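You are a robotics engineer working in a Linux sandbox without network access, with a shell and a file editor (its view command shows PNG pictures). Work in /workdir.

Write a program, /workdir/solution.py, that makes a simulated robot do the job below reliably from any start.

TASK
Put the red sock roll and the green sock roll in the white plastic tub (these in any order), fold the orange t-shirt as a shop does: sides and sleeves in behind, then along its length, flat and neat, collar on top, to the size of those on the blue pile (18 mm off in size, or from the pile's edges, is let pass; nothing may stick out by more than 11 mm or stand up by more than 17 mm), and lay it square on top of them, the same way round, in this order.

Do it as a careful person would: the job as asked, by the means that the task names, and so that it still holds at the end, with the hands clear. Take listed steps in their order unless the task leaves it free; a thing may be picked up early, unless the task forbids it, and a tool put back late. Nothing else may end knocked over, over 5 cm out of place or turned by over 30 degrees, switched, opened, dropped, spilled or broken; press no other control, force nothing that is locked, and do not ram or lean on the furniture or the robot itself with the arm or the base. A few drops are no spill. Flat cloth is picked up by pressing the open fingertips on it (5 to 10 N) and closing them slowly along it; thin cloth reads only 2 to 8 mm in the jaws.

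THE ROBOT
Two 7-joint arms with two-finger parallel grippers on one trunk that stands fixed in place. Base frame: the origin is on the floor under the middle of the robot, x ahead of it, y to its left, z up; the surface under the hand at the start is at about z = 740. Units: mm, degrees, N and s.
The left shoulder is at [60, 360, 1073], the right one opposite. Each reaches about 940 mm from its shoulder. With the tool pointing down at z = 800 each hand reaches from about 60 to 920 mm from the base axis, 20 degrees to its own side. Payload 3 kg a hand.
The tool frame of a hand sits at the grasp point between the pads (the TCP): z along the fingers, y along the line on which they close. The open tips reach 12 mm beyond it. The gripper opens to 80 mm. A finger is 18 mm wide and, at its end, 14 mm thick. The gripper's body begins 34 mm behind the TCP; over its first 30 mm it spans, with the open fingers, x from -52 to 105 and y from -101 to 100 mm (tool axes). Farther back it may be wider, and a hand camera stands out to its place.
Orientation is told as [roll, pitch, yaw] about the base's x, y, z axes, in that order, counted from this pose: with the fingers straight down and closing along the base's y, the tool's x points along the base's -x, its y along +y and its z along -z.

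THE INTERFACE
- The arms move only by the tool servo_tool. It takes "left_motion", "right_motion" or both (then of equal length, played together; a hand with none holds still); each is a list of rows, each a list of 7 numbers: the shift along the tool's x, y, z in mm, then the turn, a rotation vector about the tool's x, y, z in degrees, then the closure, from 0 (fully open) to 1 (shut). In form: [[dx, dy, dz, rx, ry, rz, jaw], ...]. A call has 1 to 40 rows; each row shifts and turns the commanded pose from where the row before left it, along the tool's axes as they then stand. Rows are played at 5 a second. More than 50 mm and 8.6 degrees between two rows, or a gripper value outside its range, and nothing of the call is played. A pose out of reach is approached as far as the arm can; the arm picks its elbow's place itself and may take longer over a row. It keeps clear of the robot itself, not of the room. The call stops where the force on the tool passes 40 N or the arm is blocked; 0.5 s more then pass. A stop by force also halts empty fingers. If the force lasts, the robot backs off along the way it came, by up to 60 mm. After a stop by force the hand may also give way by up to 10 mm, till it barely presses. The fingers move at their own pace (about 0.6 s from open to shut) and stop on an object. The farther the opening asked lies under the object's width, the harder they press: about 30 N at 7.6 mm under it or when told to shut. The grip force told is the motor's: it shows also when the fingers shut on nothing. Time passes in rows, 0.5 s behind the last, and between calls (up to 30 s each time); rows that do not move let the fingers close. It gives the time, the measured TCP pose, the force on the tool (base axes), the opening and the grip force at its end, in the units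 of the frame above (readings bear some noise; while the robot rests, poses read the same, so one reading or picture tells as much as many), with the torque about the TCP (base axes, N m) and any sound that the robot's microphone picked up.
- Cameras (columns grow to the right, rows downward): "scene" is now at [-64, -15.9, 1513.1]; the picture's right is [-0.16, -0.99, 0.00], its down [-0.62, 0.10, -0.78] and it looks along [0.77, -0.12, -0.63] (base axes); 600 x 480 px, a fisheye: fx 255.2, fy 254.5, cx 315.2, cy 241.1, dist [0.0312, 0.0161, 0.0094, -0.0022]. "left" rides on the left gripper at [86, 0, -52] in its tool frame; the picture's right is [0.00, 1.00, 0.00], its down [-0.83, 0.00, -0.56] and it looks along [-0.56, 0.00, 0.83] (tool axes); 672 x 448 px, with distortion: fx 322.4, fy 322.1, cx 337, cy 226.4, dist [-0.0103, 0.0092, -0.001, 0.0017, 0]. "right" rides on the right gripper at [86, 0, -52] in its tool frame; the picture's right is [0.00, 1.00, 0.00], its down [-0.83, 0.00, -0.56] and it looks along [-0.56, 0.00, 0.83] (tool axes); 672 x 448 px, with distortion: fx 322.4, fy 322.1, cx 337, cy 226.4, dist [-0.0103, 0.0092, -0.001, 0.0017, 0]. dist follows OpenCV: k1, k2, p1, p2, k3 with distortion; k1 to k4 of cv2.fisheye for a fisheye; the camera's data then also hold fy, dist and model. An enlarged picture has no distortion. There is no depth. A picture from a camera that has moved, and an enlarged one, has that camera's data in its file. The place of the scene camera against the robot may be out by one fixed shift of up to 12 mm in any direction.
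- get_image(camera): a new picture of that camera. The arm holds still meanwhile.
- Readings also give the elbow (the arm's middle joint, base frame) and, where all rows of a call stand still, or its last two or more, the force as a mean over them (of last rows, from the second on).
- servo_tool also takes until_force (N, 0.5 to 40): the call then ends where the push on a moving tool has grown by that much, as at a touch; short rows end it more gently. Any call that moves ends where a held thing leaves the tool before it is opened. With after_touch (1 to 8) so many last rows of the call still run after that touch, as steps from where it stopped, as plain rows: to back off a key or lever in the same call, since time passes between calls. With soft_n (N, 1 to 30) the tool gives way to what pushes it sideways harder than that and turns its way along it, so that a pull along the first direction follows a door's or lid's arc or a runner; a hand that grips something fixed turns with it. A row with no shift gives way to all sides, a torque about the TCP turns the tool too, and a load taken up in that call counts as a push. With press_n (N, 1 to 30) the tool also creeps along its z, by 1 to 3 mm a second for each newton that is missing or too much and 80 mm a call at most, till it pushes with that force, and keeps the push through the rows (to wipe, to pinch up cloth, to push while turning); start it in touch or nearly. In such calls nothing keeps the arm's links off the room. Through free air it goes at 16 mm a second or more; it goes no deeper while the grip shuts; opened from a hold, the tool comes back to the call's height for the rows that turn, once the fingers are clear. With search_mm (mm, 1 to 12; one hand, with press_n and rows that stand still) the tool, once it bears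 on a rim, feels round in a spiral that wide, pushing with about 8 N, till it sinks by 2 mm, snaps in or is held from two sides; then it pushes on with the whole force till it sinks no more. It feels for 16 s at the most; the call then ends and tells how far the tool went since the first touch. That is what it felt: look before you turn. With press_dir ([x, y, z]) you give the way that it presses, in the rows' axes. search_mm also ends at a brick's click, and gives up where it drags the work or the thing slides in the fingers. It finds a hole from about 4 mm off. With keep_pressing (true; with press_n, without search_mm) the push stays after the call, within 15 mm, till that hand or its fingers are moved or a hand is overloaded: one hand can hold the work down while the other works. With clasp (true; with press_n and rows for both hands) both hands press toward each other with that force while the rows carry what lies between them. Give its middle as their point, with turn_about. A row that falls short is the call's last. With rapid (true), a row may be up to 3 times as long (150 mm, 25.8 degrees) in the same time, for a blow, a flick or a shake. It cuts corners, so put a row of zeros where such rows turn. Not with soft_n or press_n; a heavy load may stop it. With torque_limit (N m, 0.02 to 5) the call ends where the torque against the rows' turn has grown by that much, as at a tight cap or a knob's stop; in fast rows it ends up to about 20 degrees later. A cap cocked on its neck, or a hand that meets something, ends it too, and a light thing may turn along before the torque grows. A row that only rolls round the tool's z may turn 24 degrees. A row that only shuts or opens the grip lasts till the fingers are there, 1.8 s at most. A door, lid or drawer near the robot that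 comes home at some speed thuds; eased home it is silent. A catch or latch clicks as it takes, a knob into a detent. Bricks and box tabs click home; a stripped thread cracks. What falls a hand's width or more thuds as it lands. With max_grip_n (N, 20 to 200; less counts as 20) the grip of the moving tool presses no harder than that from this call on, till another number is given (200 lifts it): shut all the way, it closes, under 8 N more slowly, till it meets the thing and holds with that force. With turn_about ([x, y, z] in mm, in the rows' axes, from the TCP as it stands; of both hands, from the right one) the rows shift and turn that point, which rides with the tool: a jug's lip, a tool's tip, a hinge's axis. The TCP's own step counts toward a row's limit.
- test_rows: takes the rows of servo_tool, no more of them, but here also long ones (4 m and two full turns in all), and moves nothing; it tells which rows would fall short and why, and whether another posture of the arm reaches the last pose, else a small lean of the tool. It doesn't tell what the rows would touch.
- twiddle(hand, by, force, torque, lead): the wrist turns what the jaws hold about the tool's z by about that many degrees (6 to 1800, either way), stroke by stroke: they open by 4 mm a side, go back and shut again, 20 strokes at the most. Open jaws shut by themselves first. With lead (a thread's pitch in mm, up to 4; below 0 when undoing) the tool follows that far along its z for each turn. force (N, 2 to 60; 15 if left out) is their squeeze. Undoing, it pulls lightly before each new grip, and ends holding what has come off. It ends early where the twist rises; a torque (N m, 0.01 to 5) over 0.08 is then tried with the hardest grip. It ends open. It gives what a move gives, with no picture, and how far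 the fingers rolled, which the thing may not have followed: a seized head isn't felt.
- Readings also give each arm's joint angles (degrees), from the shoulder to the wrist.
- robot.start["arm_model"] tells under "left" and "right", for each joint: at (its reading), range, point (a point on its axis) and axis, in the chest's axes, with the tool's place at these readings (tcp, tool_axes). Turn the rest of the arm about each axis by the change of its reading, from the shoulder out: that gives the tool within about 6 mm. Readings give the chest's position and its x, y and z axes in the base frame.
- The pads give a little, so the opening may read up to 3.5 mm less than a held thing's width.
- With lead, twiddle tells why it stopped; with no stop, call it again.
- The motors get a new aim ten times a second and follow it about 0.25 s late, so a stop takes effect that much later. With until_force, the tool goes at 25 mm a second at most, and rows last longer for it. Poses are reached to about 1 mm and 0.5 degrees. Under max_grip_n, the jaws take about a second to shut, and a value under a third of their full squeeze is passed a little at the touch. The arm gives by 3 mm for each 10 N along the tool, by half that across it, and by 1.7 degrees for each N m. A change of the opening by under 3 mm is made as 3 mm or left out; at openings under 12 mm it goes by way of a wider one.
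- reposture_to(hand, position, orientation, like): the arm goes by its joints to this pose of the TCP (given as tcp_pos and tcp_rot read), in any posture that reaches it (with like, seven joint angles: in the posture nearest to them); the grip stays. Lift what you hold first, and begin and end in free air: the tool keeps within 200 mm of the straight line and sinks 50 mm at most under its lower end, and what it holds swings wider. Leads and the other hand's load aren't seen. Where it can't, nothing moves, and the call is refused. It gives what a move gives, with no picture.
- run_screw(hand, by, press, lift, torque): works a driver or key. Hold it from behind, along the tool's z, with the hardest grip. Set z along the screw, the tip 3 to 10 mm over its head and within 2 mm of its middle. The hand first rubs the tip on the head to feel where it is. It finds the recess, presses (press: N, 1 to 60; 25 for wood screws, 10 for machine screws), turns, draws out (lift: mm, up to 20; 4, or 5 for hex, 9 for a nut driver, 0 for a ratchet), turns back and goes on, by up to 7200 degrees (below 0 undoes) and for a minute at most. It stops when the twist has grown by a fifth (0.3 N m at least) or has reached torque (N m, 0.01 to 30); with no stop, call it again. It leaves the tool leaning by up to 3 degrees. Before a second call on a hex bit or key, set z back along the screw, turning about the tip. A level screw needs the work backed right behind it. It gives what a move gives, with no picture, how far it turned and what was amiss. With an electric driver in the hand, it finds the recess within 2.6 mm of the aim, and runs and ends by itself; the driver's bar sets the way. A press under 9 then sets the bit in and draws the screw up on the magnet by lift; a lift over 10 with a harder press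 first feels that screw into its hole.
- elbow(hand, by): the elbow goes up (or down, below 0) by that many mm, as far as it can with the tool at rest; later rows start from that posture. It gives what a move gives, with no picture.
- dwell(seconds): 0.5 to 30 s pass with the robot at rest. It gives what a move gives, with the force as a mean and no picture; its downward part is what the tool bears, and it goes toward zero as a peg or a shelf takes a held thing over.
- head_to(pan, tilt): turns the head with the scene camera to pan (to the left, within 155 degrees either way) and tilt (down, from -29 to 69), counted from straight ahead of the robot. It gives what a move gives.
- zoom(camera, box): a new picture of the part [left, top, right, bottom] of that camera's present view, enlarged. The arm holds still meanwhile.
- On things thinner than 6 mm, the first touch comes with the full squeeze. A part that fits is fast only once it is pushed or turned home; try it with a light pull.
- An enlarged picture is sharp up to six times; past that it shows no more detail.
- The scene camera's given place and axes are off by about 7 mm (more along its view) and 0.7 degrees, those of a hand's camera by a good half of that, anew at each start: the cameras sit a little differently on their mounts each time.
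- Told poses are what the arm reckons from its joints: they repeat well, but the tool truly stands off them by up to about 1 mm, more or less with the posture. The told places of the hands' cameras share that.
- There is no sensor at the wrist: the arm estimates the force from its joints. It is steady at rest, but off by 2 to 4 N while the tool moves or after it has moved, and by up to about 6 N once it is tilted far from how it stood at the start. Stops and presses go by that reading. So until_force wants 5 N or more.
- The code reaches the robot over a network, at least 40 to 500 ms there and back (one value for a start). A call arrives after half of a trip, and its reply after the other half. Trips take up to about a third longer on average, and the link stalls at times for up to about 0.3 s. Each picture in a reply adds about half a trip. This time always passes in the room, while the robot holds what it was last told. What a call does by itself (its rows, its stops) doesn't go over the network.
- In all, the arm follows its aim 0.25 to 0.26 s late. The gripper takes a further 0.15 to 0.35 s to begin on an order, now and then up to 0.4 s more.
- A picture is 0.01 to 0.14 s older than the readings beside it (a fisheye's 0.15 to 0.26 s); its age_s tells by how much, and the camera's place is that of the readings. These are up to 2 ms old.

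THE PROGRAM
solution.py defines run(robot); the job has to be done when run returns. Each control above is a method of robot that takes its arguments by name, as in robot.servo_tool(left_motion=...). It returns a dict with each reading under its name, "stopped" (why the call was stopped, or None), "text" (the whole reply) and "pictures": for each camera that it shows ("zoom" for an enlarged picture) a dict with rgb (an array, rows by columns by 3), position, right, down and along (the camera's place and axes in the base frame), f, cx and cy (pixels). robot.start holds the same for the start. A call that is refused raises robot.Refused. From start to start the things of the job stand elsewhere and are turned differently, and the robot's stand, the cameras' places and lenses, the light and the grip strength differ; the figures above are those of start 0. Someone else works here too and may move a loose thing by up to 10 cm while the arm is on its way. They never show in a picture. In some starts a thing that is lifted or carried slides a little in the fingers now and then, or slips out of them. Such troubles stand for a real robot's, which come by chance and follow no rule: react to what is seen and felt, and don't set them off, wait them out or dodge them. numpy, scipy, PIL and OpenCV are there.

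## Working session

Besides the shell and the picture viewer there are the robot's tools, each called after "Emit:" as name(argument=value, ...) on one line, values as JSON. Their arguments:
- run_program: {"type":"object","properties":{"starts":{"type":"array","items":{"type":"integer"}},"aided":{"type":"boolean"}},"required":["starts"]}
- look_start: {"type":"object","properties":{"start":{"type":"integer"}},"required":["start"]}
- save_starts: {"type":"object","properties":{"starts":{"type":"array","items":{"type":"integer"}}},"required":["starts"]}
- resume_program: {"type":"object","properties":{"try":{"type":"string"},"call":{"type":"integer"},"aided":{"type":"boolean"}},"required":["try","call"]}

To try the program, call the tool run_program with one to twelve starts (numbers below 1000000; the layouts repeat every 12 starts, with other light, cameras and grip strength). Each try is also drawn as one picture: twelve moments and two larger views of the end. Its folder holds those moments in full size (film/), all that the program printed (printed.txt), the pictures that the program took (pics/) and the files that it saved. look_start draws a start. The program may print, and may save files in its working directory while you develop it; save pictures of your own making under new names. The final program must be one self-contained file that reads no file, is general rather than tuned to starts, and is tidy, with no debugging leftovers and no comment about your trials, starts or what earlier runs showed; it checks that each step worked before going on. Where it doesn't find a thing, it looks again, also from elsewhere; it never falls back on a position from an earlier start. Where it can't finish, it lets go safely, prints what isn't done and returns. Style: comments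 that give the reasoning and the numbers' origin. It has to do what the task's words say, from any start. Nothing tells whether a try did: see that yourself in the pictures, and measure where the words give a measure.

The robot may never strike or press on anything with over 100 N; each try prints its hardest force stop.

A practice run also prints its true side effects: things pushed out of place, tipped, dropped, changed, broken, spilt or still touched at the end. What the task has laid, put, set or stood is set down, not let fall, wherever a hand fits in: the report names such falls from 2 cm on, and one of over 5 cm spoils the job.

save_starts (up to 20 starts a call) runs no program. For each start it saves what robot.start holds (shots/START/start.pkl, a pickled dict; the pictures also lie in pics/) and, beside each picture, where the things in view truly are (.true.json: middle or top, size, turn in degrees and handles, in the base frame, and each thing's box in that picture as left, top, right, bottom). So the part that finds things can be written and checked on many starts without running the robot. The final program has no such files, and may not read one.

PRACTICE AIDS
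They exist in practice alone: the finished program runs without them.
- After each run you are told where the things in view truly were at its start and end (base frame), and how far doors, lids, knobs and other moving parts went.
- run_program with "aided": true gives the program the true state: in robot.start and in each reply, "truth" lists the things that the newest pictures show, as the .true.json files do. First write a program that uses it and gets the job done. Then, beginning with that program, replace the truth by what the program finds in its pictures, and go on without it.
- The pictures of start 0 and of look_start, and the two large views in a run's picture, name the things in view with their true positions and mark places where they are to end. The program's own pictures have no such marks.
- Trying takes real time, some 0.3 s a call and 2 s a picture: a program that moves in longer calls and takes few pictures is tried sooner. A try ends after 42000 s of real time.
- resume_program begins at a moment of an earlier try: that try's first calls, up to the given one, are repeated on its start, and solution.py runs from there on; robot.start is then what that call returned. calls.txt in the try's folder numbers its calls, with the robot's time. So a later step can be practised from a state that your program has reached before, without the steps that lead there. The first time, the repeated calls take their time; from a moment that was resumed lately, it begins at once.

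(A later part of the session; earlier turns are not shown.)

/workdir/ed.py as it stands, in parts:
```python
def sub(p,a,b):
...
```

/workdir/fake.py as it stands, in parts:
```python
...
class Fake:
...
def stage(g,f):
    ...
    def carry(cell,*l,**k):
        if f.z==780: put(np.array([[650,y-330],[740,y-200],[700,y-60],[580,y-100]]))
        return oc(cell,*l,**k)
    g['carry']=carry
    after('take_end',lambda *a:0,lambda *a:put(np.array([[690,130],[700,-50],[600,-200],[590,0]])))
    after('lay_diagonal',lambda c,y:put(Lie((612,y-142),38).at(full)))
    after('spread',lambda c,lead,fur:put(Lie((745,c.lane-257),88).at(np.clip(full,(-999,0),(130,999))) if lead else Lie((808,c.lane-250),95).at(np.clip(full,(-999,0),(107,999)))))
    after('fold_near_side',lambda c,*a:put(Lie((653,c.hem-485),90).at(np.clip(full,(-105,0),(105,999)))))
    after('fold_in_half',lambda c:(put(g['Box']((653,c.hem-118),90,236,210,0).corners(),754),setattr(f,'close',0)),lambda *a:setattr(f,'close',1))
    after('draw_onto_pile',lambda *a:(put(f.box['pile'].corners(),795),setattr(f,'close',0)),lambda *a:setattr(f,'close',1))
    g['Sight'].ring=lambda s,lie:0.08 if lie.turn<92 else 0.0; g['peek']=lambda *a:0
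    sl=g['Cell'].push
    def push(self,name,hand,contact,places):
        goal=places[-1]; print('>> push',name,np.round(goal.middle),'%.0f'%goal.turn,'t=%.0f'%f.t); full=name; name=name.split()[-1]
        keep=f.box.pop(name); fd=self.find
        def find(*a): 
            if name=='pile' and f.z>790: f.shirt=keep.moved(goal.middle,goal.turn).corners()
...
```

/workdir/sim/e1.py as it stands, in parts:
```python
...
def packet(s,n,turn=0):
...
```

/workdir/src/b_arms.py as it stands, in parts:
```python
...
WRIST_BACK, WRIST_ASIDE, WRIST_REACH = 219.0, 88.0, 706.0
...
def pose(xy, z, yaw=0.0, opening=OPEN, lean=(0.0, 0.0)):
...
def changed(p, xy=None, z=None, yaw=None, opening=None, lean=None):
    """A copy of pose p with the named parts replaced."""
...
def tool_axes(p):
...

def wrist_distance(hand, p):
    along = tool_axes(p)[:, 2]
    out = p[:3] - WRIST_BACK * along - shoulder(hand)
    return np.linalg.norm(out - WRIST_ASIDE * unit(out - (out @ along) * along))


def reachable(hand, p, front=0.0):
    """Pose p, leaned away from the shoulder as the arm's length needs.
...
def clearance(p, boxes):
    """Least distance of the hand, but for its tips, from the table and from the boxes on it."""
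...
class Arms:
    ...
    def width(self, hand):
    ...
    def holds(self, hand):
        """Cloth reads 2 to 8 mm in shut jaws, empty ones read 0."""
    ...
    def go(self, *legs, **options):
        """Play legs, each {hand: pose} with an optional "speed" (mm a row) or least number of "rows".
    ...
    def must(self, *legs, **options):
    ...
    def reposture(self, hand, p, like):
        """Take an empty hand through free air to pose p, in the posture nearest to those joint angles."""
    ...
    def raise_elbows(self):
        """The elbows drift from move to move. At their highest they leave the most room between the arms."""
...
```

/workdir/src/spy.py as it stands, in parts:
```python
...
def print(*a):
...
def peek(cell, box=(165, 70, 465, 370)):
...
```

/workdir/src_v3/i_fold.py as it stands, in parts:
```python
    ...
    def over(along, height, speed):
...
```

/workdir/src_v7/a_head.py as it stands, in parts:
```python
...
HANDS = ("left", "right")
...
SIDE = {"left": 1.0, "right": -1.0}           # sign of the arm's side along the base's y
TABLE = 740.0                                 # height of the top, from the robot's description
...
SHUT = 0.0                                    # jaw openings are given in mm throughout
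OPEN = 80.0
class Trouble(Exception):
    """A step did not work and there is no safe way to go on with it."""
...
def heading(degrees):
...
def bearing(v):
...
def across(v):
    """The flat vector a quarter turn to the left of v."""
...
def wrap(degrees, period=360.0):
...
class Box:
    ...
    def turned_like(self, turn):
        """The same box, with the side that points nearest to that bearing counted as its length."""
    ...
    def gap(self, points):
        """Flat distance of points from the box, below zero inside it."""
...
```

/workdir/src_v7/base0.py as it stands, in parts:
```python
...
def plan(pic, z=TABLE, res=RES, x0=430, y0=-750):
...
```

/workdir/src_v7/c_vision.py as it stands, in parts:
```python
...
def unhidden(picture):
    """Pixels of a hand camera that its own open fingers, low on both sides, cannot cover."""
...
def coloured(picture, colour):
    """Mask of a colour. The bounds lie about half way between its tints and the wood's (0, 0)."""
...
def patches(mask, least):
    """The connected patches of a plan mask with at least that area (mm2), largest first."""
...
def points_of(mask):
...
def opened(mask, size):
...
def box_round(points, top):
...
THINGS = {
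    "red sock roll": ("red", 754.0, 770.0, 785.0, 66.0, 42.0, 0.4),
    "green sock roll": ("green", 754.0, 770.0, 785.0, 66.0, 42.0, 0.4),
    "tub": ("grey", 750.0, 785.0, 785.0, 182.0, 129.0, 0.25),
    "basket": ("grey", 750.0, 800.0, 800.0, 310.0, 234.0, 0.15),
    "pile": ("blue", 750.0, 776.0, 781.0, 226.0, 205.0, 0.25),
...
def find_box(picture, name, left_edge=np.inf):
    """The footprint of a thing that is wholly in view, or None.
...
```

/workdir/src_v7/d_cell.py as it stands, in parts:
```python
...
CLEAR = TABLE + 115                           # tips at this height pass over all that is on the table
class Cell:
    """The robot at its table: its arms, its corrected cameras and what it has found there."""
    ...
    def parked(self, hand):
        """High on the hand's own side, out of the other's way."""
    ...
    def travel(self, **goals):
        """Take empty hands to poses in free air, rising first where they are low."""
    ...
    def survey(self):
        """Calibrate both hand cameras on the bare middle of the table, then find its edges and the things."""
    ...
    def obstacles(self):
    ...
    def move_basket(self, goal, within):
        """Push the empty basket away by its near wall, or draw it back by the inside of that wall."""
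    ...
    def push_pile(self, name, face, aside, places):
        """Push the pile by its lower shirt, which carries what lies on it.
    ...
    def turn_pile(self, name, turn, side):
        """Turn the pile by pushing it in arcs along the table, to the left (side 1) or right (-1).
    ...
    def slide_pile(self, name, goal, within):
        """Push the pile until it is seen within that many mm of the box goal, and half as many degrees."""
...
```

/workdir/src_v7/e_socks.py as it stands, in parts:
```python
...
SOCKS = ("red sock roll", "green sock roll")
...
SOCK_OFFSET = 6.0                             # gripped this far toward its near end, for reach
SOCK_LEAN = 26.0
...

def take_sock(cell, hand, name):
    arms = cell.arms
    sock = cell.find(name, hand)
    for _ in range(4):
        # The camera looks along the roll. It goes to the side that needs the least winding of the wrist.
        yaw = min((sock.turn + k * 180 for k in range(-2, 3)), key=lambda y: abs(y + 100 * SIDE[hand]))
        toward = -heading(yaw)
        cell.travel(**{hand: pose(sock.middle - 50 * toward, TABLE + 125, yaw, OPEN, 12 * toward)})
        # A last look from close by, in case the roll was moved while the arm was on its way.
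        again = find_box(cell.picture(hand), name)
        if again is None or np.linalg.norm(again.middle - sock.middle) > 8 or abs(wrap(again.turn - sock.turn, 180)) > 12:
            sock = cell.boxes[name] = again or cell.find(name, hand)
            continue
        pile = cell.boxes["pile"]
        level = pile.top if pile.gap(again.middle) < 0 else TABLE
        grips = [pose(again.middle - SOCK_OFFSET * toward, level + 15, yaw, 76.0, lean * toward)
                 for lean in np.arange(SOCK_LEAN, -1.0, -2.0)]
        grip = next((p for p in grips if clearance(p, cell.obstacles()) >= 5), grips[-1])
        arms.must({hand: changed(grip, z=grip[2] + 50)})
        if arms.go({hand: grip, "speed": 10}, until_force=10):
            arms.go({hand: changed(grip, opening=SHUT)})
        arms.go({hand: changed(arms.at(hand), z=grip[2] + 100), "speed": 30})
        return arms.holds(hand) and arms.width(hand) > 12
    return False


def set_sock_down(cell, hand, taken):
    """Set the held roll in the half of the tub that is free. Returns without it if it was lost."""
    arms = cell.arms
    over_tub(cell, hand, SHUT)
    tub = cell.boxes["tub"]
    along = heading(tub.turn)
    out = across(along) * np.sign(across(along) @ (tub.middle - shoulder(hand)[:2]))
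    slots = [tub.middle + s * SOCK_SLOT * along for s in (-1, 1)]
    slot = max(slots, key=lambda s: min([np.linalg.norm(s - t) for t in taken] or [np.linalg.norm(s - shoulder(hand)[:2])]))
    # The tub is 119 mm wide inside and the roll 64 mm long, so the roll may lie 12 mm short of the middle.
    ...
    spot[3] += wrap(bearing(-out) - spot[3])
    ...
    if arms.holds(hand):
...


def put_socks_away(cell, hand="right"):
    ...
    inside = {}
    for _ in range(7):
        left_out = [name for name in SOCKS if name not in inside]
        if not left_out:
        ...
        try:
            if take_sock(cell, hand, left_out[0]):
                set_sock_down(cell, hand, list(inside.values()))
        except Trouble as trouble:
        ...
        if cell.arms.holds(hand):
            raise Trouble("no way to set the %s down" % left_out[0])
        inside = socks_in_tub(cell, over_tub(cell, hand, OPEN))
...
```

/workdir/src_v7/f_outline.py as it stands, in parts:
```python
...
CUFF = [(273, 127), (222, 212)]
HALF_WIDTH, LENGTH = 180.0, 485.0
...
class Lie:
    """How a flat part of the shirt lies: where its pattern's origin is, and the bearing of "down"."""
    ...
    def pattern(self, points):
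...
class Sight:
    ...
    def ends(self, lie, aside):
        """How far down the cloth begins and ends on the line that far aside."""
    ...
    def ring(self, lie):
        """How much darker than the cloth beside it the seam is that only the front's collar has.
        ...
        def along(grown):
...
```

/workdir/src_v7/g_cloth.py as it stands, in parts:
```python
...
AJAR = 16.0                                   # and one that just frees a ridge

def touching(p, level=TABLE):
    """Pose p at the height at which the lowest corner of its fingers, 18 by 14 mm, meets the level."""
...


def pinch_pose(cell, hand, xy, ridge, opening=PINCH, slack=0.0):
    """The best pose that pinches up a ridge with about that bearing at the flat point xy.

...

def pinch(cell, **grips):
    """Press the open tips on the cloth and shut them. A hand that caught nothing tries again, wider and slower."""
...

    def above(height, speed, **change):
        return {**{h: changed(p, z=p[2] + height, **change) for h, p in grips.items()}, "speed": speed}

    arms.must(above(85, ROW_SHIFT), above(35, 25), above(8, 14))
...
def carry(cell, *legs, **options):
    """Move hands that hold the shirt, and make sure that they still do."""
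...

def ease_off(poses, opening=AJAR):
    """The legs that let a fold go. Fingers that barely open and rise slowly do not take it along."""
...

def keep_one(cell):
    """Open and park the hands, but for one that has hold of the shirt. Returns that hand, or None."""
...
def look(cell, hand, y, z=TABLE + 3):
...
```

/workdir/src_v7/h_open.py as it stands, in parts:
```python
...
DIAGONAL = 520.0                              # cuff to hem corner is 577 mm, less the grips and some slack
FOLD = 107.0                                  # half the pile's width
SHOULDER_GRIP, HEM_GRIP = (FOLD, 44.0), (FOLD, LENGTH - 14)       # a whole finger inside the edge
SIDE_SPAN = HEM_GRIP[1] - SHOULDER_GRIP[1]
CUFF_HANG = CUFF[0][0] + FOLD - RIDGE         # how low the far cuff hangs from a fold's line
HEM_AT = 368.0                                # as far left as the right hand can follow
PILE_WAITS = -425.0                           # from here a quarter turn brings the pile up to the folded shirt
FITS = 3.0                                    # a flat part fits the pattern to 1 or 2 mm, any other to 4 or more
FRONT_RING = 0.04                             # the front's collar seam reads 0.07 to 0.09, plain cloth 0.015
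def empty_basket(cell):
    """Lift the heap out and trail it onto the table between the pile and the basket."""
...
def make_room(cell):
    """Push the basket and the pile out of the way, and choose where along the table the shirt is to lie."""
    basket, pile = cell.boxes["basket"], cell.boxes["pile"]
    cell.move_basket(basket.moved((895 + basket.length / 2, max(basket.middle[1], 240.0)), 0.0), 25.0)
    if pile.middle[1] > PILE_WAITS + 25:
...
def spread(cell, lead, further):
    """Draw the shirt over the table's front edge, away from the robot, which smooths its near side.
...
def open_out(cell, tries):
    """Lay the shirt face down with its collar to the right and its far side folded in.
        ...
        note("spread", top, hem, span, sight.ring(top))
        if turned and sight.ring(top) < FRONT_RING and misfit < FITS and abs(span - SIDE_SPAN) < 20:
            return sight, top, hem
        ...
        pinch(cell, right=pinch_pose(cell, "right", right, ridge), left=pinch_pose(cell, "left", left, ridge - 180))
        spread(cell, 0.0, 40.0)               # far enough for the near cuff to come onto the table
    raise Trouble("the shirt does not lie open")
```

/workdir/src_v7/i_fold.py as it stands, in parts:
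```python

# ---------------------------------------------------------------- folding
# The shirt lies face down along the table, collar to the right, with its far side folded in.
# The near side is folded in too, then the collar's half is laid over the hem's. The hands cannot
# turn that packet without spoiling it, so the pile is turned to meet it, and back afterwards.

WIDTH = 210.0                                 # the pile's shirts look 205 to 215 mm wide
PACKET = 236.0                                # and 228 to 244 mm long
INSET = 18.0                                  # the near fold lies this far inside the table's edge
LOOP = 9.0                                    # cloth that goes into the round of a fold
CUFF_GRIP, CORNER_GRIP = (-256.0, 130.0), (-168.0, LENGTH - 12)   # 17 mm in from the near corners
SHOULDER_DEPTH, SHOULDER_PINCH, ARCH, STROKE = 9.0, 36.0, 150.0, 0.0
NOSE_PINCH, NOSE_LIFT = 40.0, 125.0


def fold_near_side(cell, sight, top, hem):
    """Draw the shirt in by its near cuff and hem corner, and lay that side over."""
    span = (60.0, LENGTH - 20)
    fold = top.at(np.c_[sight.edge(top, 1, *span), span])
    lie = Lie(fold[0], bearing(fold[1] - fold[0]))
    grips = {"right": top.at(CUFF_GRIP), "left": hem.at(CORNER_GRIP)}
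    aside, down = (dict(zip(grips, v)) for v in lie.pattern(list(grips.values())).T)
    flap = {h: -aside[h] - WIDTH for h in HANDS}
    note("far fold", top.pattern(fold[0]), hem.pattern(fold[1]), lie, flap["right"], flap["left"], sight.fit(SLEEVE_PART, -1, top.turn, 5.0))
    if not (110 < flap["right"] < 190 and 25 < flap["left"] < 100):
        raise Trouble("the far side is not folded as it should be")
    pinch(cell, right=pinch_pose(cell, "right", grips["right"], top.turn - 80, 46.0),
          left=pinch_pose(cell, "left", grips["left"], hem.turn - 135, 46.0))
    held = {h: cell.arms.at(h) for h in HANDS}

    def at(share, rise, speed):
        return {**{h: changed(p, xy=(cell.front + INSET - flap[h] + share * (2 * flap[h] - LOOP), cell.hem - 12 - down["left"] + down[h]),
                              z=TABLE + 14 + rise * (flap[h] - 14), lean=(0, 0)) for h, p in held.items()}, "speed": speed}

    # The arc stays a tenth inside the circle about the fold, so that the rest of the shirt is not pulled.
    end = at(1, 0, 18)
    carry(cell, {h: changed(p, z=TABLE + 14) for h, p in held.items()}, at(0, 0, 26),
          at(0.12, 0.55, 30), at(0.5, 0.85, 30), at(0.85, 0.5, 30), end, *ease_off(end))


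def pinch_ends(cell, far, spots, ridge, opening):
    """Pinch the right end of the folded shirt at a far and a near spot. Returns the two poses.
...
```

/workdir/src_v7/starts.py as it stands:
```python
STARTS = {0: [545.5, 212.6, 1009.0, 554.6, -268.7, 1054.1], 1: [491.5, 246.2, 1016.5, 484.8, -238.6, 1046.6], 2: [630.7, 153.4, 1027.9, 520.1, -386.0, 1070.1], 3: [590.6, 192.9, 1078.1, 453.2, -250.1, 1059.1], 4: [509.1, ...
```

```bash
cd /workdir && for s in 0 1 2 3 4 5 6 7 8 9 10 11; do echo "s$s"; grep -h "^spread\|^far fold\|^strip\|^TROUBLE\|^sleeve\|^opening\|^socks" runs/018_start$s/log.txt | cut -c1-170; done; python3 stage.py 018 spread 1 5 4
```

```text
s0
TROUBLE the sock rolls are not both in the tub
s1
sleeve [[608.  -84.3] 39.9 m1.9] [[531.9 221.1] -11.9 m5.2]
spread [[ 756.3 -120.7] 85.5 m1.2] [[1062.4 -179.4] 86.1 m6.5] 496.02 0.09600000083446503
TROUBLE the shirt does not lie open
s2
sleeve [[ 624.5 -103.7] 42.1 m1.1] [[541.3 216.8] -12.9 m4.4]
spread [[ 753.2 -123.9] 88.5 m0.9] [[ 728.3 -139.9] 78.0 m1.3] 426.64 0.09700000286102295
spread [[ 821.3 -131.7] 97.1 m1.3] [[ 805.9 -130.3] 94.6 m0.6] 434.564 0.008999999612569809
far fold [93.0, 60.0] [97.0, 466.0] [[906.2 -60.7] 95.9 m0.0] 140.424 54.295 [[ 823.1 -129. ] 98.4 m1.4]
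strip [[665.2 131.4] 90.6 502x184] [-87.0, -87.0] [88.0, 89.0] [176.0, 176.0] 224.907
TROUBLE a move was cut short: stopped in row 4 (left hand): the arm was blocked (arm near the other arm); the commanded pose is now the measured one
s3
sleeve [[607.1 -91.6] 39.0 m1.8] [[542.  238.9] -16.8 m5.1]
spread [[ 748.7 -116.9] 86.9 m1.2] [[ 683.5 -149.2] 68.5 m0.9] 411.153 0.09600000083446503
spread [[ 822.3 -126.6] 99.7 m1.4] [[943.1 -44. ] 124.2 m3.6] 404.909 0.008999999612569809
spread [[ 835.1 -132.1] 104.2 m1.8] [[ 839.4 -126. ] 102.7 m1.5] 434.865 0.07999999821186066
spread [[ 816.2 -120.6] 96.2 m2.0] [[ 813.2 -121. ] 96.2 m1.1] 427.086 0.012000000104308128
far fold [93.0, 60.0] [97.0, 465.0] [[902.4 -50.8] 96.0 m0.0] 139.581 55.37 [[ 818.7 -120.9] 96.6 m1.5]
strip [[665.  140.2] 91.4 492x184] [-88.0, -86.0] [88.0, 90.0] [176.0, 176.0] 227.635
TROUBLE a move with the shirt was cut short: stopped in row 1 (left hand): the arm was blocked (forearm on the other arm); the commanded pose is now the measured one
s4
sleeve [[607.2 -96.5] 41.5 m2.3] [[624.1 225.9] -77.5 m5.6]
spread [[ 753.5 -119.8] 88.8 m0.8] [[ 722.  -140.4] 77.1 m1.1] 422.872 0.09799999743700027
spread [[ 816.8 -125.6] 96.5 m1.4] [[ 800.4 -125.4] 94.2 m0.6] 433.019 0.009999999776482582
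far fold [91.0, 60.0] [96.0, 467.0] [[900.3 -55.7] 95.3 m0.0] 138.182 54.15 [[ 817.7 -123.8] 97.4 m1.5]
strip [[664.8 136.7] 90.8 498x184] [-87.0, -89.0] [89.0, 89.0] [177.0, 178.0] 225.638
TROUBLE a move was cut short: out of reach
s5
sleeve [[622.3 -84.9] 39.4 m0.9] [[554.4 242.3] -16.0 m4.4]
spread [[ 749.  -111.1] 80.3 m1.1] [[ 771.4 -124.1] 79.4 m0.9] 420.694 0.09799999743700027
spread [[ 820.3 -119.4] 92.4 m1.2] [[901.  -82.3] 106.6 m2.3] 421.114 0.013000000268220901
far fold [82.0, 60.0] [91.0, 422.0] [[899.8 -56.1] 94.5 m0.0] 125.201 54.19 [[ 818.9 -119.6] 92.3 m0.9]
strip [[660.1 145.4] 91.6 490x197] [-81.0, -91.0] [91.0, 95.0] [172.0, 186.0] 237.876
TROUBLE the right hand cannot reach [767. 201. 782.]
s6
sleeve [[629.9 -97.2] 42.6 m1.3] [[544.1 225.2] -12.7 m4.5]
spread [[760.2 -55.1] 87.8 m1.5] [[744.2 -70.7] 80.1 m1.5] 423.898 0.0989999994635582
spread [[821.2 -74.1] 97.2 m1.1] [[804.  -75.9] 94.9 m0.8] 431.364 0.009999999776482582
far fold [88.0, 60.0] [99.0, 469.0] [[900.8  -3.6] 95.4 m0.0] 135.8 56.584 [[823.  -72.7] 98.0 m1.3]
strip [[667.  140.1] 92.2 488x188] [-91.0, -92.0] [89.0, 89.0] [180.0, 181.0] 231.411
TROUBLE a move was cut short: stopped in row 4 (left hand): the arm was blocked (arm near the other arm); the commanded pose is now the measured one
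s7
sleeve [[607.4 -92.3] 39.9 m1.7] [[533.5 217.8] -13.0 m5.1]
spread [[ 755.5 -122.5] 86.6 m1.4] [[ 714.1 -138.1] 75.0 m1.3] 424.728 0.09799999743700027
spread [[ 819.2 -123.1] 97.3 m1.2] [[ 802.8 -125.4] 94.6 m0.7] 431.479 0.004000000189989805
far fold [91.0, 60.0] [101.0, 471.0] [[901.3 -52. ] 95.0 m0.0] 139.114 58.814 [[ 823.5 -122. ] 98.4 m1.3]
strip [[661.6 141.1] 92.4 501x187] [-91.0, -86.0] [90.0, 91.0] [182.0, 176.0] 221.512
TROUBLE a move was cut short: out of reach
s8
sleeve [[611.7 -93.3] 40.8 m1.9] [[528.1 208.6] -9.9 m5.3]
spread [[ 757.3 -118.1] 88.5 m1.7] [[ 677.4 -151.3] 70.5 m0.7] 408.086 0.09700000286102295
spread [[ 811.1 -122.4] 94.9 m1.4] [[ 794.1 -121.5] 92.6 m0.6] 433.268 0.003000000026077032
far fold [95.0, 60.0] [90.0, 467.0] [[900.6 -54.5] 95.4 m0.0] 140.501 47.705 [[ 811.4 -121.4] 95.4 m1.6]
strip [[660.5 133.8] 90.9 498x189] [-90.0, -88.0] [92.0, 92.0] [182.0, 180.0] 225.48
TROUBLE a move was cut short: out of reach
s9
sleeve [[627.9 -90.6] 41.9 m0.8] [[544.5 229. ] -12.6 m4.4]
spread [[ 761.3 -105.9] 84.8 m0.9] [[ 736.5 -119.6] 76.2 m1.0] 424.499 0.09799999743700027
spread [[ 818.1 -123.6] 97.0 m1.1] [[ 801.5 -121.7] 94.7 m0.6] 434.904 0.00800000037997961
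far fold [93.0, 60.0] [104.0, 466.0] [[902.6 -52.7] 95.1 m0.0] 140.719 62.069 [[ 820.2 -122.3] 97.9 m1.1]
strip [[666.2 135.3] 91.7 497x181] [-89.0, -87.0] [89.0, 87.0] [177.0, 174.0] 227.141
TROUBLE a move was cut short: out of reach
s10
TROUBLE the sock rolls are not both in the tub
s11
sleeve [[616.1 -99. ] 42.0 m1.8] [[525.1 198.3] -8.1 m5.1]
spread [[ 747.1 -124.2] 85.6 m1.1] [[ 723.3 -137. ] 76.1 m1.4] 427.542 0.0989999994635582
spread [[ 806.9 -129.9] 95.1 m1.1] [[ 793.1 -128.5] 92.5 m0.7] 434.008 0.012000000104308128
far fold [96.0, 60.0] [96.0, 467.0] [[897.3 -61.6] 94.1 m0.0] 143.332 53.696 [[ 811.4 -128.9] 96.1 m1.3]
strip [[663.7 124.9] 91.1 490x182] [-86.0, -89.0] [89.0, 87.0] [175.0, 176.0] 236.949
TROUBLE a move was cut short: out of reach
```

View /workdir/view/a.png

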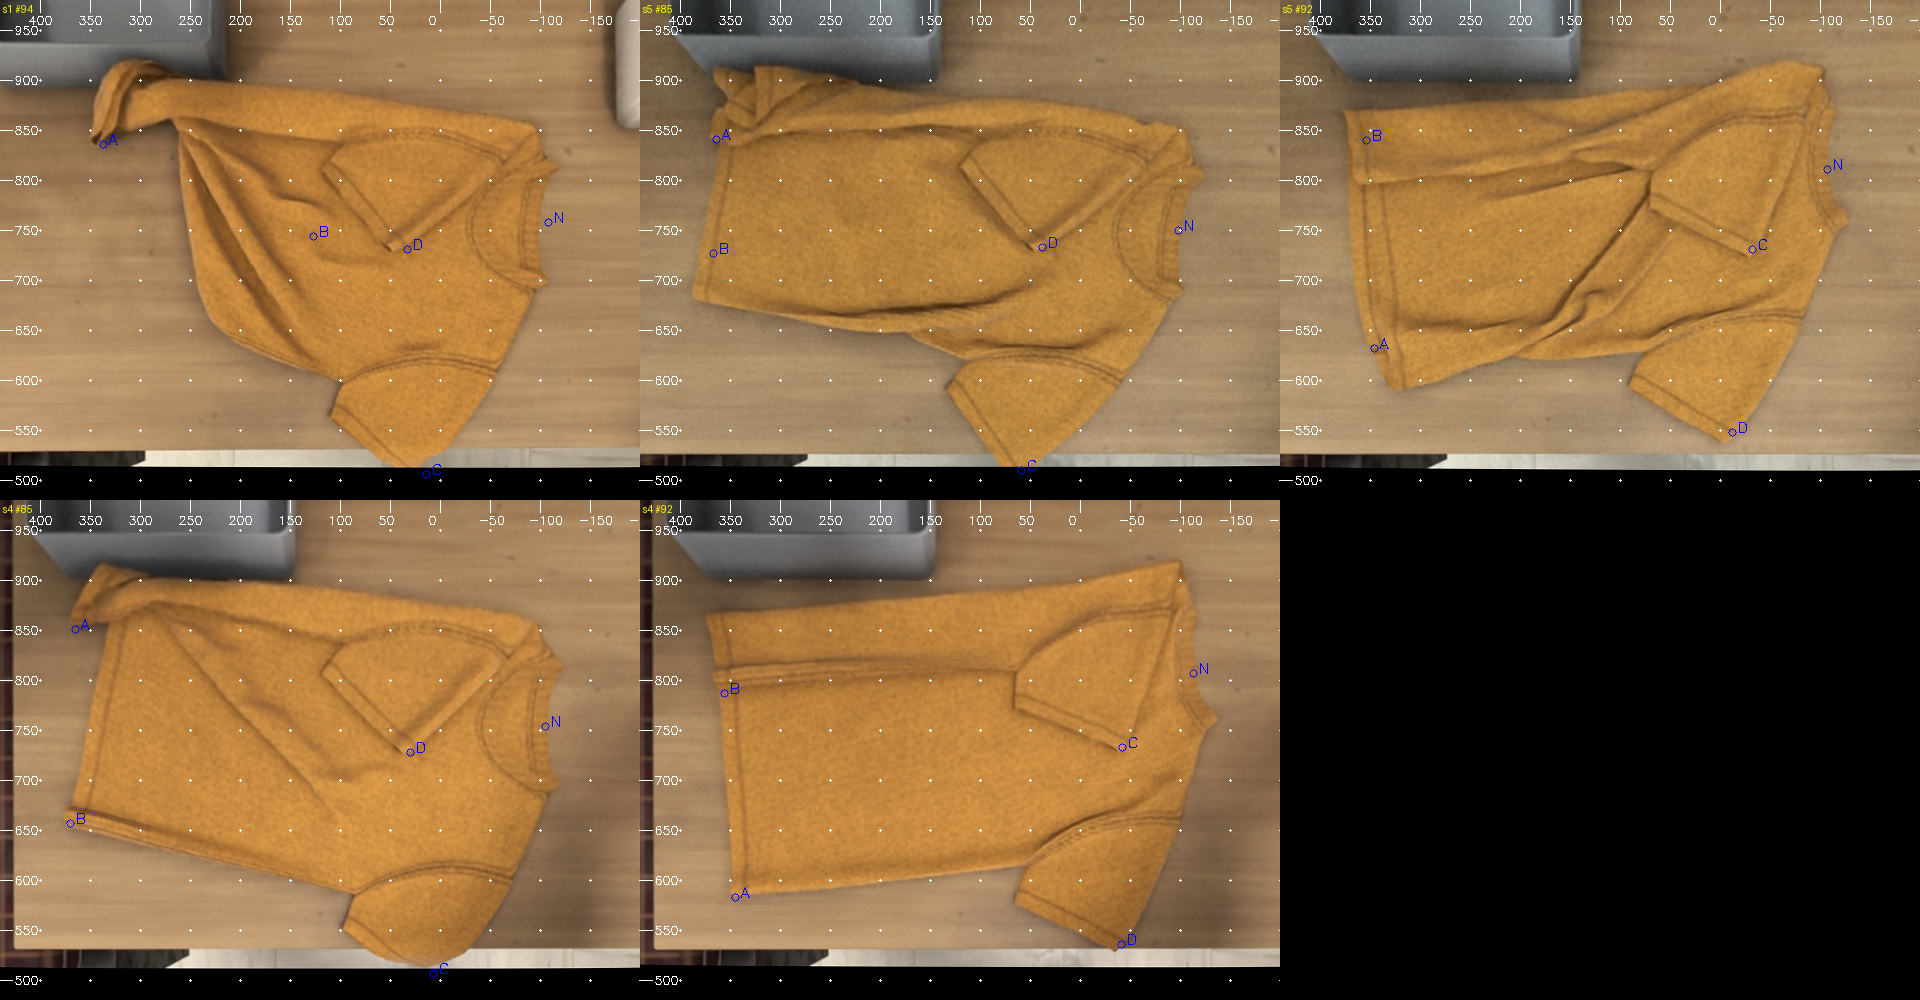

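```bash
cd /workdir && python3 - <<'EOF'
from ed import sub
import re
# ---------------- socks
s=open('src/e_socks.py').read()
a=s.index('def take_sock('); b=s.index('def set_sock_down(')
s=s[:a]+'''def sock_grip(cell, hand, sock, others):
    """The best grip on a roll, and whether it is across its width. Where that has no room, it is by its ends."""
    pile = cell.boxes["pile"]
    level = pile.top if pile.gap(sock.middle) < 0 else TABLE
    options = []
    for crosswise, opening, cost in ((True, 76.0, 0.0), (True, 64.0, 4.0), (False, OPEN, 25.0)):
        # The camera goes to the side that needs the least winding of the wrist.
        yaw = -100 * SIDE[hand] + wrap(sock.turn + 90 * (not crosswise) + 100 * SIDE[hand], 180)
        for lean in np.arange(SOCK_LEAN, -1.0, -2.0):
            p = reachable(hand, pose(sock.middle + crosswise * SOCK_OFFSET * heading(yaw), level + 15, yaw, opening, -lean * heading(yaw)))
            p[2] = max(p[2], touching(p, level)[2] + 3)
            # A cant lifts one finger off the roll's middle. The lean is wanted in the tub.
            cant, room = abs(p[4:6] @ across(heading(yaw))), clearance(p, cell.obstacles() + others)
            options.append((cost + 1.5 * cant + 0.4 * (SOCK_LEAN - lean) + 6 * max(0.0, 5 - room), len(options), p, crosswise))
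    return min(options)[2:]


def move_sock_aside(cell, hand, others):
    """Set the held roll down where there is room all round it, well within reach and lying along the table."""
    arms, here = cell.arms, cell.arms.at(hand)
    spots = [np.array([cell.front + x, here[1] + y]) for x in (90.0, 160.0) for y in (0.0, -100.0, 100.0, 200.0)]
    spot = max(spots, key=lambda s: min(90.0, *(box.gap(s) for box in cell.obstacles() + others)))
    down = pose(spot, TABLE + 16, 180 * round(here[3] / 180), SHUT)
    arms.must({hand: changed(down, z=CLEAR)}, {hand: changed(down, z=down[2] + 25), "speed": 25})
    arms.go({hand: down, "speed": 8}, until_force=7)
    arms.go({hand: changed(arms.at(hand), opening=OPEN)})
    return spot


def take_sock(cell, hand, name):
    """Take a roll across its width. False if the hand ends empty."""
    arms = cell.arms
    sock = cell.find(name, hand)
    for _ in range(5):
        yaw = -100 * SIDE[hand] + wrap(sock.turn + 100 * SIDE[hand], 180)
        cell.travel(**{hand: pose(sock.middle + 50 * heading(yaw), TABLE + 125, yaw, OPEN, -12 * heading(yaw))})
        # A last look from close by, in case the roll was moved while the arm was on its way.
        picture = cell.picture(hand)
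        again = find_box(picture, name)
        if again is None or np.linalg.norm(again.middle - sock.middle) > 8 or abs(wrap(again.turn - sock.turn, 180)) > 12:
            sock = cell.boxes[name] = again or cell.find(name, hand)
            continue
        other = coloured(picture, THINGS[SOCKS[name == SOCKS[0]]][0]) * unhidden(picture)
        others = [box_round(points_of(patch), again.top) for patch in patches(opened(plan(picture, TABLE + 22, other) > 0.5, 3), 400.0)]
        grip, crosswise = sock_grip(cell, hand, again, others)
        note("sock", again, *others, grip, crosswise)
        arms.must({hand: changed(grip, z=grip[2] + 50)})
        arms.go({hand: grip, "speed": 10}, until_force=10)
        if arms.at(hand)[2] < grip[2] + 8:
            arms.go({hand: changed(arms.at(hand), opening=SHUT)})
        arms.go({hand: changed(arms.at(hand), z=grip[2] + 100), "speed": 30})
        if not arms.holds(hand) or crosswise:
            return arms.holds(hand)
        cell.boxes[name] = again.moved(move_sock_aside(cell, hand, others), 90.0)
        sock = cell.find(name, hand)
    return False


'''+s[b:]
s=s.replace('''    for _ in range(7):
        left_out''','''    for attempt in range(8):
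        left_out''').replace('''        try:
            if take_sock(cell, hand, left_out[0]):''','''        name = left_out[attempt % len(left_out)]
        try:
            if take_sock(cell, hand, name):''').replace('''down" % left_out[0])''','''down" % name)''')
open('src/e_socks.py','w').write(s)
# touching belongs with the poses
t=open('src/g_cloth.py').read()
a=t.index('def touching('); b=t.index('def pinch_pose(')
touch=t[a:b]; t=t[:a]+t[b:]
a=t.index('def ease_off('); b=t.index('def keep_one(')
t=t[:a]+'''def lay_off(poses, forward, stroke):
    """The legs that let a fold's edge go, so that it falls that way.

    As the fingers open, the hand moves on by the stroke, lest the rear one push the cloth back.
    """
    ajar = {h: changed(p, opening=AJAR) for h, p in poses.items() if h in HANDS}
    wide = {h: changed(p, xy=p[:2] + stroke * forward, opening=AJAR + 40) for h, p in ajar.items()}
    return [ajar, {**wide, "rows": 3 if stroke else 1}, {**{h: changed(p, z=p[2] + 40) for h, p in wide.items()}, "speed": 16},
            {h: changed(p, z=p[2] + 105) for h, p in wide.items()}]


'''+t[b:]
t=t.replace('''    def above(height, speed, **change):
        return {**{h: changed(p, z=p[2] + height, **change) for h, p in grips.items()}, "speed": speed}
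''','''    def above(height, speed, **change):
        return {**{h: changed(drawn_back(p, height), **change) for h, p in grips.items()}, "speed": speed}
''')
open('src/g_cloth.py','w').write(t)
sub('src/b_arms.py','def wrist_distance(hand, p):','''def drawn_back(p, distance):
    """Pose p, drawn back along its fingers."""
    return np.r_[p[:3] - distance * tool_axes(p)[:, 2], p[3:]]


'''+touch+'def wrist_distance(hand, p):')
# ---------------- opening
sub('src/h_open.py','FOLD = 107.0                                  # half the pile\'s width','FOLD = 112.0                                  # a fold pinched here comes to lie 98 mm aside')
sub('src/h_open.py','HEM_AT = 368.0 ','HEM_AT = 392.0 ')
sub('src/h_open.py','(895 + basket.length / 2','(905 + basket.length / 2')
sub('src/h_open.py','''        if turned and sight.ring(top) < FRONT_RING and misfit < FITS and abs(span - SIDE_SPAN) < 20:''','''        # If the shirt is smooth, its two ends agree on how it lies, to 3 degrees and 17 mm.
        smooth = abs(top.turn - hem.turn) < 5.5 and np.linalg.norm(top.origin - hem.origin) < 30
        if turned and smooth and sight.ring(top) < FRONT_RING and misfit < FITS:''')
sub('src/h_open.py','spread(cell, 0.0, 40.0) ','spread(cell, 0.0, 52.0) ')
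# ---------------- folding
open('src/i_fold.py','w').write('''

# ---------------------------------------------------------------- folding
# The shirt lies face down along the table, collar to the right, with its far side folded in.
# The near side is folded in too, then the collar's half is laid over the hem's. The hands cannot
# turn that packet without spoiling it, so the pile is turned to meet it, and back afterwards.

WIDTH = 208.0                                 # the pile's shirts look 205 to 215 mm wide
PACKET = 236.0                                # and 228 to 244 mm long
INSET = 18.0                                  # the near fold lies this far inside the table's edge
LOOP = 9.0                                    # cloth that goes into the round of a fold
SIDE_DEPTH, SIDE_PINCH, SIDE_STROKE = 12.0, 30.0, 20.0
SHOULDER_DEPTH, SHOULDER_PINCH, ARCH, STROKE = 4.0, 30.0, 180.0, 20.0
SHORT = 6.0                                   # the collar's tips are to end this far short of the hem
NOSE_PINCH, NOSE_LIFT, NOSE_STROKE = 30.0, 100.0, 0.0
APART = 182.0                                 # least distance at which the arms pass each other
NEAR_POSTURE = [0, 10, 0, 145, -25, -5, 25]   # joint angles of the near arm with its elbow up and out


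def fold_near_side(cell, sight, top, hem):
    """Draw the shirt in by its near cuff and hem corner, and lay that side over.

    Each hand gathers the edge into a ridge that runs along the fold, which unfolds when it is let go.
    """
    span = (60.0, LENGTH - 20)
    fold = top.at(np.c_[sight.edge(top, 1, *span), span])
    lie = Lie(fold[0], bearing(fold[1] - fold[0]))
    grips = {"right": top.at((SIDE_DEPTH + 4 - CUFF[0][0], CUFF[0][1] + 3)), "left": hem.at((SIDE_DEPTH - HALF_WIDTH, LENGTH - 11))}
    for grip in grips.values():               # the outer finger has to come down on the table
        grip[0] = max(grip[0], cell.front + 5 + SIDE_PINCH / 2)
    aside, down = (dict(zip(grips, v)) for v in lie.pattern(list(grips.values())).T)
    flap = {h: -aside[h] - SIDE_PINCH / 2 - WIDTH for h in HANDS}     # from the fold to the inner finger
    note("far fold", top.pattern(fold[0]), hem.pattern(fold[1]), lie, flap["right"], flap["left"], grips["right"])
    if not (95 < flap["right"] < 170 and 20 < flap["left"] < 85):
        raise Trouble("the far side is not folded as it should be")
    pinch(cell, **{h: pinch_pose(cell, h, grips[h], lie.turn - 180 * (h == "left"), SIDE_PINCH) for h in HANDS})
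    held = {h: cell.arms.at(h) for h in HANDS}

    def at(share, rise, speed):
        return {**{h: pose((cell.front + INSET - flap[h] + share * (2 * flap[h] - LOOP), cell.hem - 11 - down["left"] + down[h]),
                           TABLE + 14 + 6 * share + rise * (flap[h] - 14), p[3] + 90 - lie.turn, SHUT) for h, p in held.items()}, "speed": speed}

    # The arc stays a tenth inside the circle about the fold, so that the rest of the shirt is not pulled.
    end = at(1, 0, 18)
    carry(cell, {h: changed(p, z=TABLE + 14) for h, p in held.items()}, at(0, 0, 26),
          at(0.12, 0.55, 30), at(0.5, 0.85, 30), at(0.85, 0.55, 30), end, *lay_off(end, heading(0), SIDE_STROKE))


def end_spots(far, near):
    """How far aside the two hands touch an end of the folded shirt, whose edges lie there."""
    spare = max(0.0, APART - (far - near - 18)) / 2
    return np.array([far - 11 + spare, near + 7 - spare])


def pinch_ends(cell, spots, ridge, opening):
    """Pinch the right end of the folded shirt, the left hand at the far spot. Returns the two poses.

    The arms pass each other only if the far hand leans no more than its reach needs and the near
    one leans back, with their cameras turned away from each other.
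    """
    grips = {}
    for hand, spot, turn, tilt in zip(HANDS, spots, (ridge - 20, ridge + 8), (0.0, 29.0)):
        # A small cant brings the outer finger down to the table while the inner one is on the cloth.
        p = pose(spot, TABLE, turn - 180 * (hand == "left"), opening, 3 * across(heading(turn)) + tilt * heading(turn))
        while wrist_distance(hand, p) > WRIST_REACH - 7 and tilt < 40:
            p[4:6] += heading(turn)
            tilt += 1
        # A leaning finger touches with its rear corner.
        grips[hand] = touching(changed(p, xy=spot + min(tilt, 8) * heading(turn)))
    ready = {h: changed(p, xy=p[:2] + (0, 130 * SIDE[h]), z=CLEAR + 60) for h, p in grips.items()}
    cell.travel(**ready)
    cell.arms.reposture("right", ready["right"], NEAR_POSTURE)
    cell.arms.raise_elbows()
    pinch(cell, **grips)
    return {h: cell.arms.at(h) for h in HANDS}


def part_hands(cell):
    """Take the hands apart, each toward its own side, before they go anywhere else."""
    cell.travel(**{h: changed(p, xy=p[:2] + (0, 130 * SIDE[h]), z=max(p[2], CLEAR + 40)) for h in HANDS for p in [cell.arms.at(h)]})


def lengthwise(sight):
    """The box round a folded shirt that lies along the table, and a lie at its middle."""
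    box = box_round(sight.points, TABLE).turned_like(90.0)
    return box, Lie(box.middle, box.turn)


def fold_in_half(cell):
    """Take the shoulders and lay them on the hem."""
    from_above_hem = look(cell, "left", cell.hem - 30, TABLE + 6)
    sight = look(cell, "left", cell.hem - 290, TABLE + 6)
    box, lie = lengthwise(sight)
    near, far = (sight.edge(lie, side, -200.0, 220.0) for side in (-1, 1))
    collar, hem = -box.length / 2, np.median([from_above_hem.ends(lie, aside)[1] for aside in range(-80, 81, 20)])
    note("strip", box, near, far, far - near, hem - collar, [from_above_hem.ends(lie, aside)[1] - hem for aside in range(-80, 81, 20)])
    if np.abs(far - near - WIDTH).max() > 45 or abs(hem - collar - LENGTH) > 35:
        raise Trouble("the sides are not folded as they should be")
    middle = (far + near) / 2
    edges = np.array([(aside, sight.ends(lie, np.clip(aside, near[0] + 9, far[0] - 9))[0]) for aside in end_spots(far[0], near[0])])
    note("shoulders", edges - (0, collar))
    held = pinch_ends(cell, lie.at(edges + (0, SHOULDER_DEPTH)), lie.turn - 90, SHOULDER_PINCH)
    # The cloth in the pinch unfolds forward when it is let go, so the hands stop that much short.
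    ways = {h: lie.at((middle[1] - middle[0], hem - SHORT + collar - 2 * edge - SHOULDER_DEPTH - SHOULDER_PINCH / 2)) - lie.origin
            for h, edge in zip(HANDS, edges[:, 1])}

    def at(angle, speed):
        share = (1 - np.cos(np.radians(angle))) / 2
        return {**{h: changed(p, xy=p[:2] + share * ways[h], z=TABLE + 22 + np.sin(np.radians(angle)) * (ARCH - 22), lean=p[4:6] * (h == "right"))
                   for h, p in held.items()}, "speed": speed}

    # On a low arch the stiff strip would push its own hem along.
    end = at(180, 22)
    carry(cell, *(at(angle, 38) for angle in (25, 55, 90, 125, 155)), end, *lay_off(end, heading(lie.turn), STROKE))
    part_hands(cell)


def see_packet(cell):
    sight = look(cell, "left", cell.hem - 120, TABLE + 14)
    box, lie = lengthwise(sight)
    near, far = (sight.edge(lie, side, -90.0, 90.0) for side in (-1, 1))
    note("packet", box, near, far, far - near, [sight.ends(lie, a) for a in (-80, -55, 0, 55, 80)])
    if abs(box.length - PACKET) > 45 or abs(box.width - WIDTH) > 45:
        raise Trouble("the shirt is not folded to the pile's size")
    return sight, box, lie, near, far


def bring_pile(cell, packet):
    """Turn the pile the same way round as the packet, and push it up to the packet's fold."""
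    cell.travel(left=cell.parked("left"))
    pile = cell.find("pile", "right")

    def behind(gap):
        middle = packet.middle - (packet.length / 2 + gap + pile.length / 2) * heading(packet.turn)
        # Any farther out, the arms would meet at the pile's far end.
        return pile.moved((min(middle[0], cell.front + 125), middle[1]), packet.turn)

    cell.turn_pile("pile", packet.turn, 1)
    cell.slide_pile("pile", behind(135.0), 16.0)
    # The last gap leaves just room for the hands to pinch the fold.
    cell.push_pile("pile", 0, 0.0, [behind(72.0)])
    note("pile", cell.boxes["pile"], behind(72.0))


def draw_onto_pile(cell, hands=HANDS):
    """Take the packet by the ends of its fold and draw it up onto the pile."""
    sight, box, lie, near, far = see_packet(cell)
    pile = cell.boxes["pile"]
    asides = end_spots(far[0], near[0]) if len(hands) == 2 else np.array([(far[0] + near[0]) / 2])
    # The outer finger comes down just clear of the fold.
    nose = np.mean([sight.ends(lie, np.clip(aside, near[0] + 22, far[0] - 22))[0] for aside in asides])
    spots = lie.at(np.c_[asides, [nose + NOSE_PINCH / 2 - 5] * len(asides)])
    if len(hands) == 2:
        held = pinch_ends(cell, spots, lie.turn - 90, NOSE_PINCH)
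    else:
        cell.travel(left=cell.parked("left"))
        pinch(cell, right=pinch_pose(cell, "right", spots[0], lie.turn - 90, NOSE_PINCH))
        held = {"right": cell.arms.at("right")}
    goal = Lie(pile.middle, pile.turn).at(np.c_[asides - (far + near).mean() / 2, [NOSE_PINCH - 12 - box.length / 2] * len(asides)])
    ways = dict(zip(hands, goal - spots))
    length = np.linalg.norm(np.mean(goal - spots, axis=0))

    def at(left, height, speed):
        # The way across is made up in the first 140 mm, so that the rest trails in line with the pile.
        moved = {h: way + left * heading(pile.turn) for h, way in ways.items()}
        if left > length - 140:
            moved = {h: (way + (length - 140) * heading(pile.turn)) * (length - left) / 140 for h, way in ways.items()}
        # Toward the end the near hand cants to the right, to keep its wrist off the far arm.
        cant = 10 * (1 - left / length) * heading(pile.turn) * (len(hands) == 2)
        return {**{h: changed(p, xy=p[:2] + moved[h], z=TABLE + height, lean=(p[4:6] + cant) * (h == "right")) for h, p in held.items()}, "speed": speed}

    top = pile.top - TABLE
    end = at(0, top + 12, 16)
    carry(cell, at(length - 10, 45, 20), at(length - 50, NOSE_LIFT, 30), at(length - 140, NOSE_LIFT, 30), at(70, (NOSE_LIFT + top + 30) / 2, 30),
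          at(20, top + 22, 24), end, *lay_off(end, -heading(pile.turn), NOSE_STROKE))
    if len(hands) == 2:
        part_hands(cell)


def put_back(cell):
    """Return what was pushed aside."""
    if "pile" in cell.home:
        cell.travel(left=cell.parked("left"))
        cell.boxes["full pile"] = cell.boxes["pile"]
        cell.turn_pile("full pile", cell.home["pile"].turn, -1)
        cell.slide_pile("full pile", cell.home["pile"], 25.0)
    if "basket" in cell.home:
        cell.move_basket(cell.home["basket"], 28.0)
''')
EOF
cat > src/x15.py <<'EOF'

def note(what, *a):
    print(what, *[("[%s %.1f m%.1f]" % (x.origin, x.turn, x.misfit)) if isinstance(x, Lie) else "[%s %.1f %.0fx%.0f]" % (x.middle, x.turn, x.length, x.width) if isinstance(x, Box) else str(np.round(np.array(x, float), 3 if np.size(x) == 1 else 0).tolist()) for x in a])

def which(robot):
    return min(STARTS, key=lambda n: np.linalg.norm(np.array(STARTS[n]) - np.r_[robot.start["left_tcp_pos"], robot.start["right_tcp_pos"]]))

def side_views(cell, hand, middle, top):
    cell.travel(**{hand: pose(middle + (-160, 0), top + 70, 0, OPEN, (28, 0))}); cell.picture(hand)
    cell.travel(**{hand: pose(middle + (0, 200 * SIDE[hand]), top + 80, -90 * SIDE[hand], OPEN, (0, -25 * SIDE[hand]))}); cell.picture(hand)
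    print("sides")

def inspect(cell, name):
    pile = cell.boxes[name]
    sight = look(cell, "right", pile.middle[1], pile.top + 14)
    note("stacked", box_round(sight.points, 0).turned_like(pile.turn), pile)
    side_views(cell, "right", pile.middle, pile.top)

def run(robot):
    global SIDE_DEPTH, SIDE_PINCH, SIDE_STROKE, ARCH, STROKE, NOSE_PINCH, NOSE_LIFT, NOSE_STROKE
    cell = Cell(robot); arms = cell.arms
    n = which(robot)
    SIDE_DEPTH, SIDE_PINCH = ((12.0, 30.0), (8.0, 24.0))[n % 2]
    SIDE_STROKE = (20.0, 40.0, 0.0)[n % 3]
    STROKE = (20.0, 0.0, 40.0)[n // 2 % 3]
    ARCH = (180.0, 205.0, 160.0)[n // 4]
    NOSE_PINCH = (26.0, 38.0)[n // 3 % 2]; NOSE_LIFT = (80.0, 120.0)[n // 2 % 2]; NOSE_STROKE = (0.0, 20.0)[n // 6]
    hands = ("right",) if n in (1, 6, 8) else HANDS
    print("variant", n, "side", SIDE_DEPTH, SIDE_PINCH, SIDE_STROKE, "g", STROKE, ARCH, "nose", NOSE_PINCH, NOSE_LIFT, NOSE_STROKE, hands)
    try:
        cell.survey()
        put_socks_away(cell)
        empty_basket(cell)
        make_room(cell); note("room", cell.boxes["basket"], cell.boxes["pile"], cell.lane)
        fold_near_side(cell, *open_out(cell, 2))
        fold_in_half(cell)
        box = see_packet(cell)[1]
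        side_views(cell, "left", box.middle, TABLE + 10)
        bring_pile(cell, box)
        draw_onto_pile(cell, hands)
        cell.travel(left=cell.parked("left"))
        inspect(cell, "pile")
    except (Trouble, Lost) as t:
        print("TROUBLE", t); peek(cell)
        return
    try:
        put_back(cell); note("back", *cell.boxes.values(), *cell.home.values())
        inspect(cell, "full pile")
    except Trouble as t:
        print("TROUBLE", t)
EOF
sed -i "s/g\['Box'\]((653,c.hem-118),90,236,210,0)/g['Box']((653,c.hem-118),90,236,206,0)/" fake.py
timeout 550 python3 fake.py src/x15.py 2 6 2>&1 | cut -c1-200 | tail -130
```

```text
===== 2
variant 2 side 12.0 30.0 0.0 g 0.0 180.0 nose 26.0 120.0 0.0 ('left', 'right')
>> push basket [1062.  240.] 0 t=43
room [[1060.8  240. ] 0.0 318x238] [[ 684.4 -527.4] -7.0 232x212] 133.0
>> take_end t=65
>> lay_diagonal t=89
sleeve [[610.7 -81.6] 37.8 m0.5] [[553.5 250. ] -18.3 m4.4]
>> spread t=103
spread [[ 745.8 -125.1] 88.0 m0.4] [[ 743.8 -123.2] 87.9 m0.4] 429.055 0.08
>> spread t=124
spread [[ 808.2 -118.2] 95.0 m0.4] [[ 807.7 -115.9] 95.1 m0.4] 429.19 0.0
>> fold_near_side t=139
far fold [108.0, 60.0] [108.0, 462.0] [[910.9 -49.1] 95.1 m0.0] 132.555 53.269 [550.0, -11.0]
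>> fold_in_half t=153
strip [[652.8 123. ] 90.0 484x213] [-104.0, -104.0] [104.0, 104.0] [209.0, 209.0] 486.0 [0.0, -2.0, 0.0, -0.0, 0.0, 0.0, -2.0, 0.0, -2.0]
shoulders [[93.0, 33.0], [-97.0, 36.0]]
packet [[652.8 247.5] 90.0 238x207] [-103.0, -103.0] [103.0, 103.0] [206.0, 206.0] [[-119.0, 119.0], [-119.0, 119.0], [-119.0, 119.0], [-119.0, 119.0], [-119.0, 119.0]]
  !! IK left [487. 248. 831.] [ -0. -28.  -0.] err 0 4 [ -28.   16.   34.  145. -122.   12.  119.]
sides
>> push pile [ 600. -331.] 54 t=196
>> push pile [ 640. -208.] 90 t=212
>> push pile [ 653. -123.] 90 t=225
>> push pile [653. -60.] 90 t=238
pile [[654.2 -60. ] 90.0 230x210] [[652.8 -59.8] 90.0 232x211]
>> draw_onto_pile t=251
packet [[652.8 247.5] 90.0 238x207] [-103.0, -103.0] [103.0, 103.0] [206.0, 206.0] [[-119.0, 119.0], [-119.0, 119.0], [-119.0, 119.0], [-119.0, 119.0], [-119.0, 119.0]]
stacked [[652.8 -60. ] 90.0 230x207] [[654.2 -60. ] 90.0 230x210]
sides
>> push full pile [ 590. -211.] 44 t=289
>> push full pile [ 649. -383.] -7 t=302
>> push full pile [ 685. -526.] -7 t=318
>> push basket [708. 198.] 2 t=331
back [[708.6 198.2] 2.1 314x237] [[654.2 -60. ] 90.0 230x210] [[ 934.5 -455. ] -86.0 189x139] [[ 686.6 -525.5] -7.3 239x218] [[708.2 198.1] 2.0 314x237] [[ 684.6 -526.1] -7.0 232x211]
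stacked [[ 684.7 -526.2] -7.0 230x209] [[ 686.6 -525.5] -7.3 239x218]
sides
t=354
===== 6
variant 6 side 12.0 30.0 20.0 g 20.0 205.0 nose 26.0 120.0 20.0 ('right',)
>> push basket [1062.  466.] 0 t=43
>> push pile [ 691. -425.] 1 t=57
room [[1060.8  466.5] 0.0 318x238] [[ 692.4 -425.6] 1.0 233x212] 188.068
>> take_end t=84
>> lay_diagonal t=106
sleeve [[610.7 -81.6] 37.8 m0.5] [[553.5 250. ] -18.3 m4.4]
>> spread t=121
spread [[745.4 -69.9] 88.0 m0.5] [[743.9 -68.1] 87.9 m0.4] 428.93 0.08
>> spread t=143
TROUBLE the right hand cannot reach [894. -25. 775.]
t=147
```

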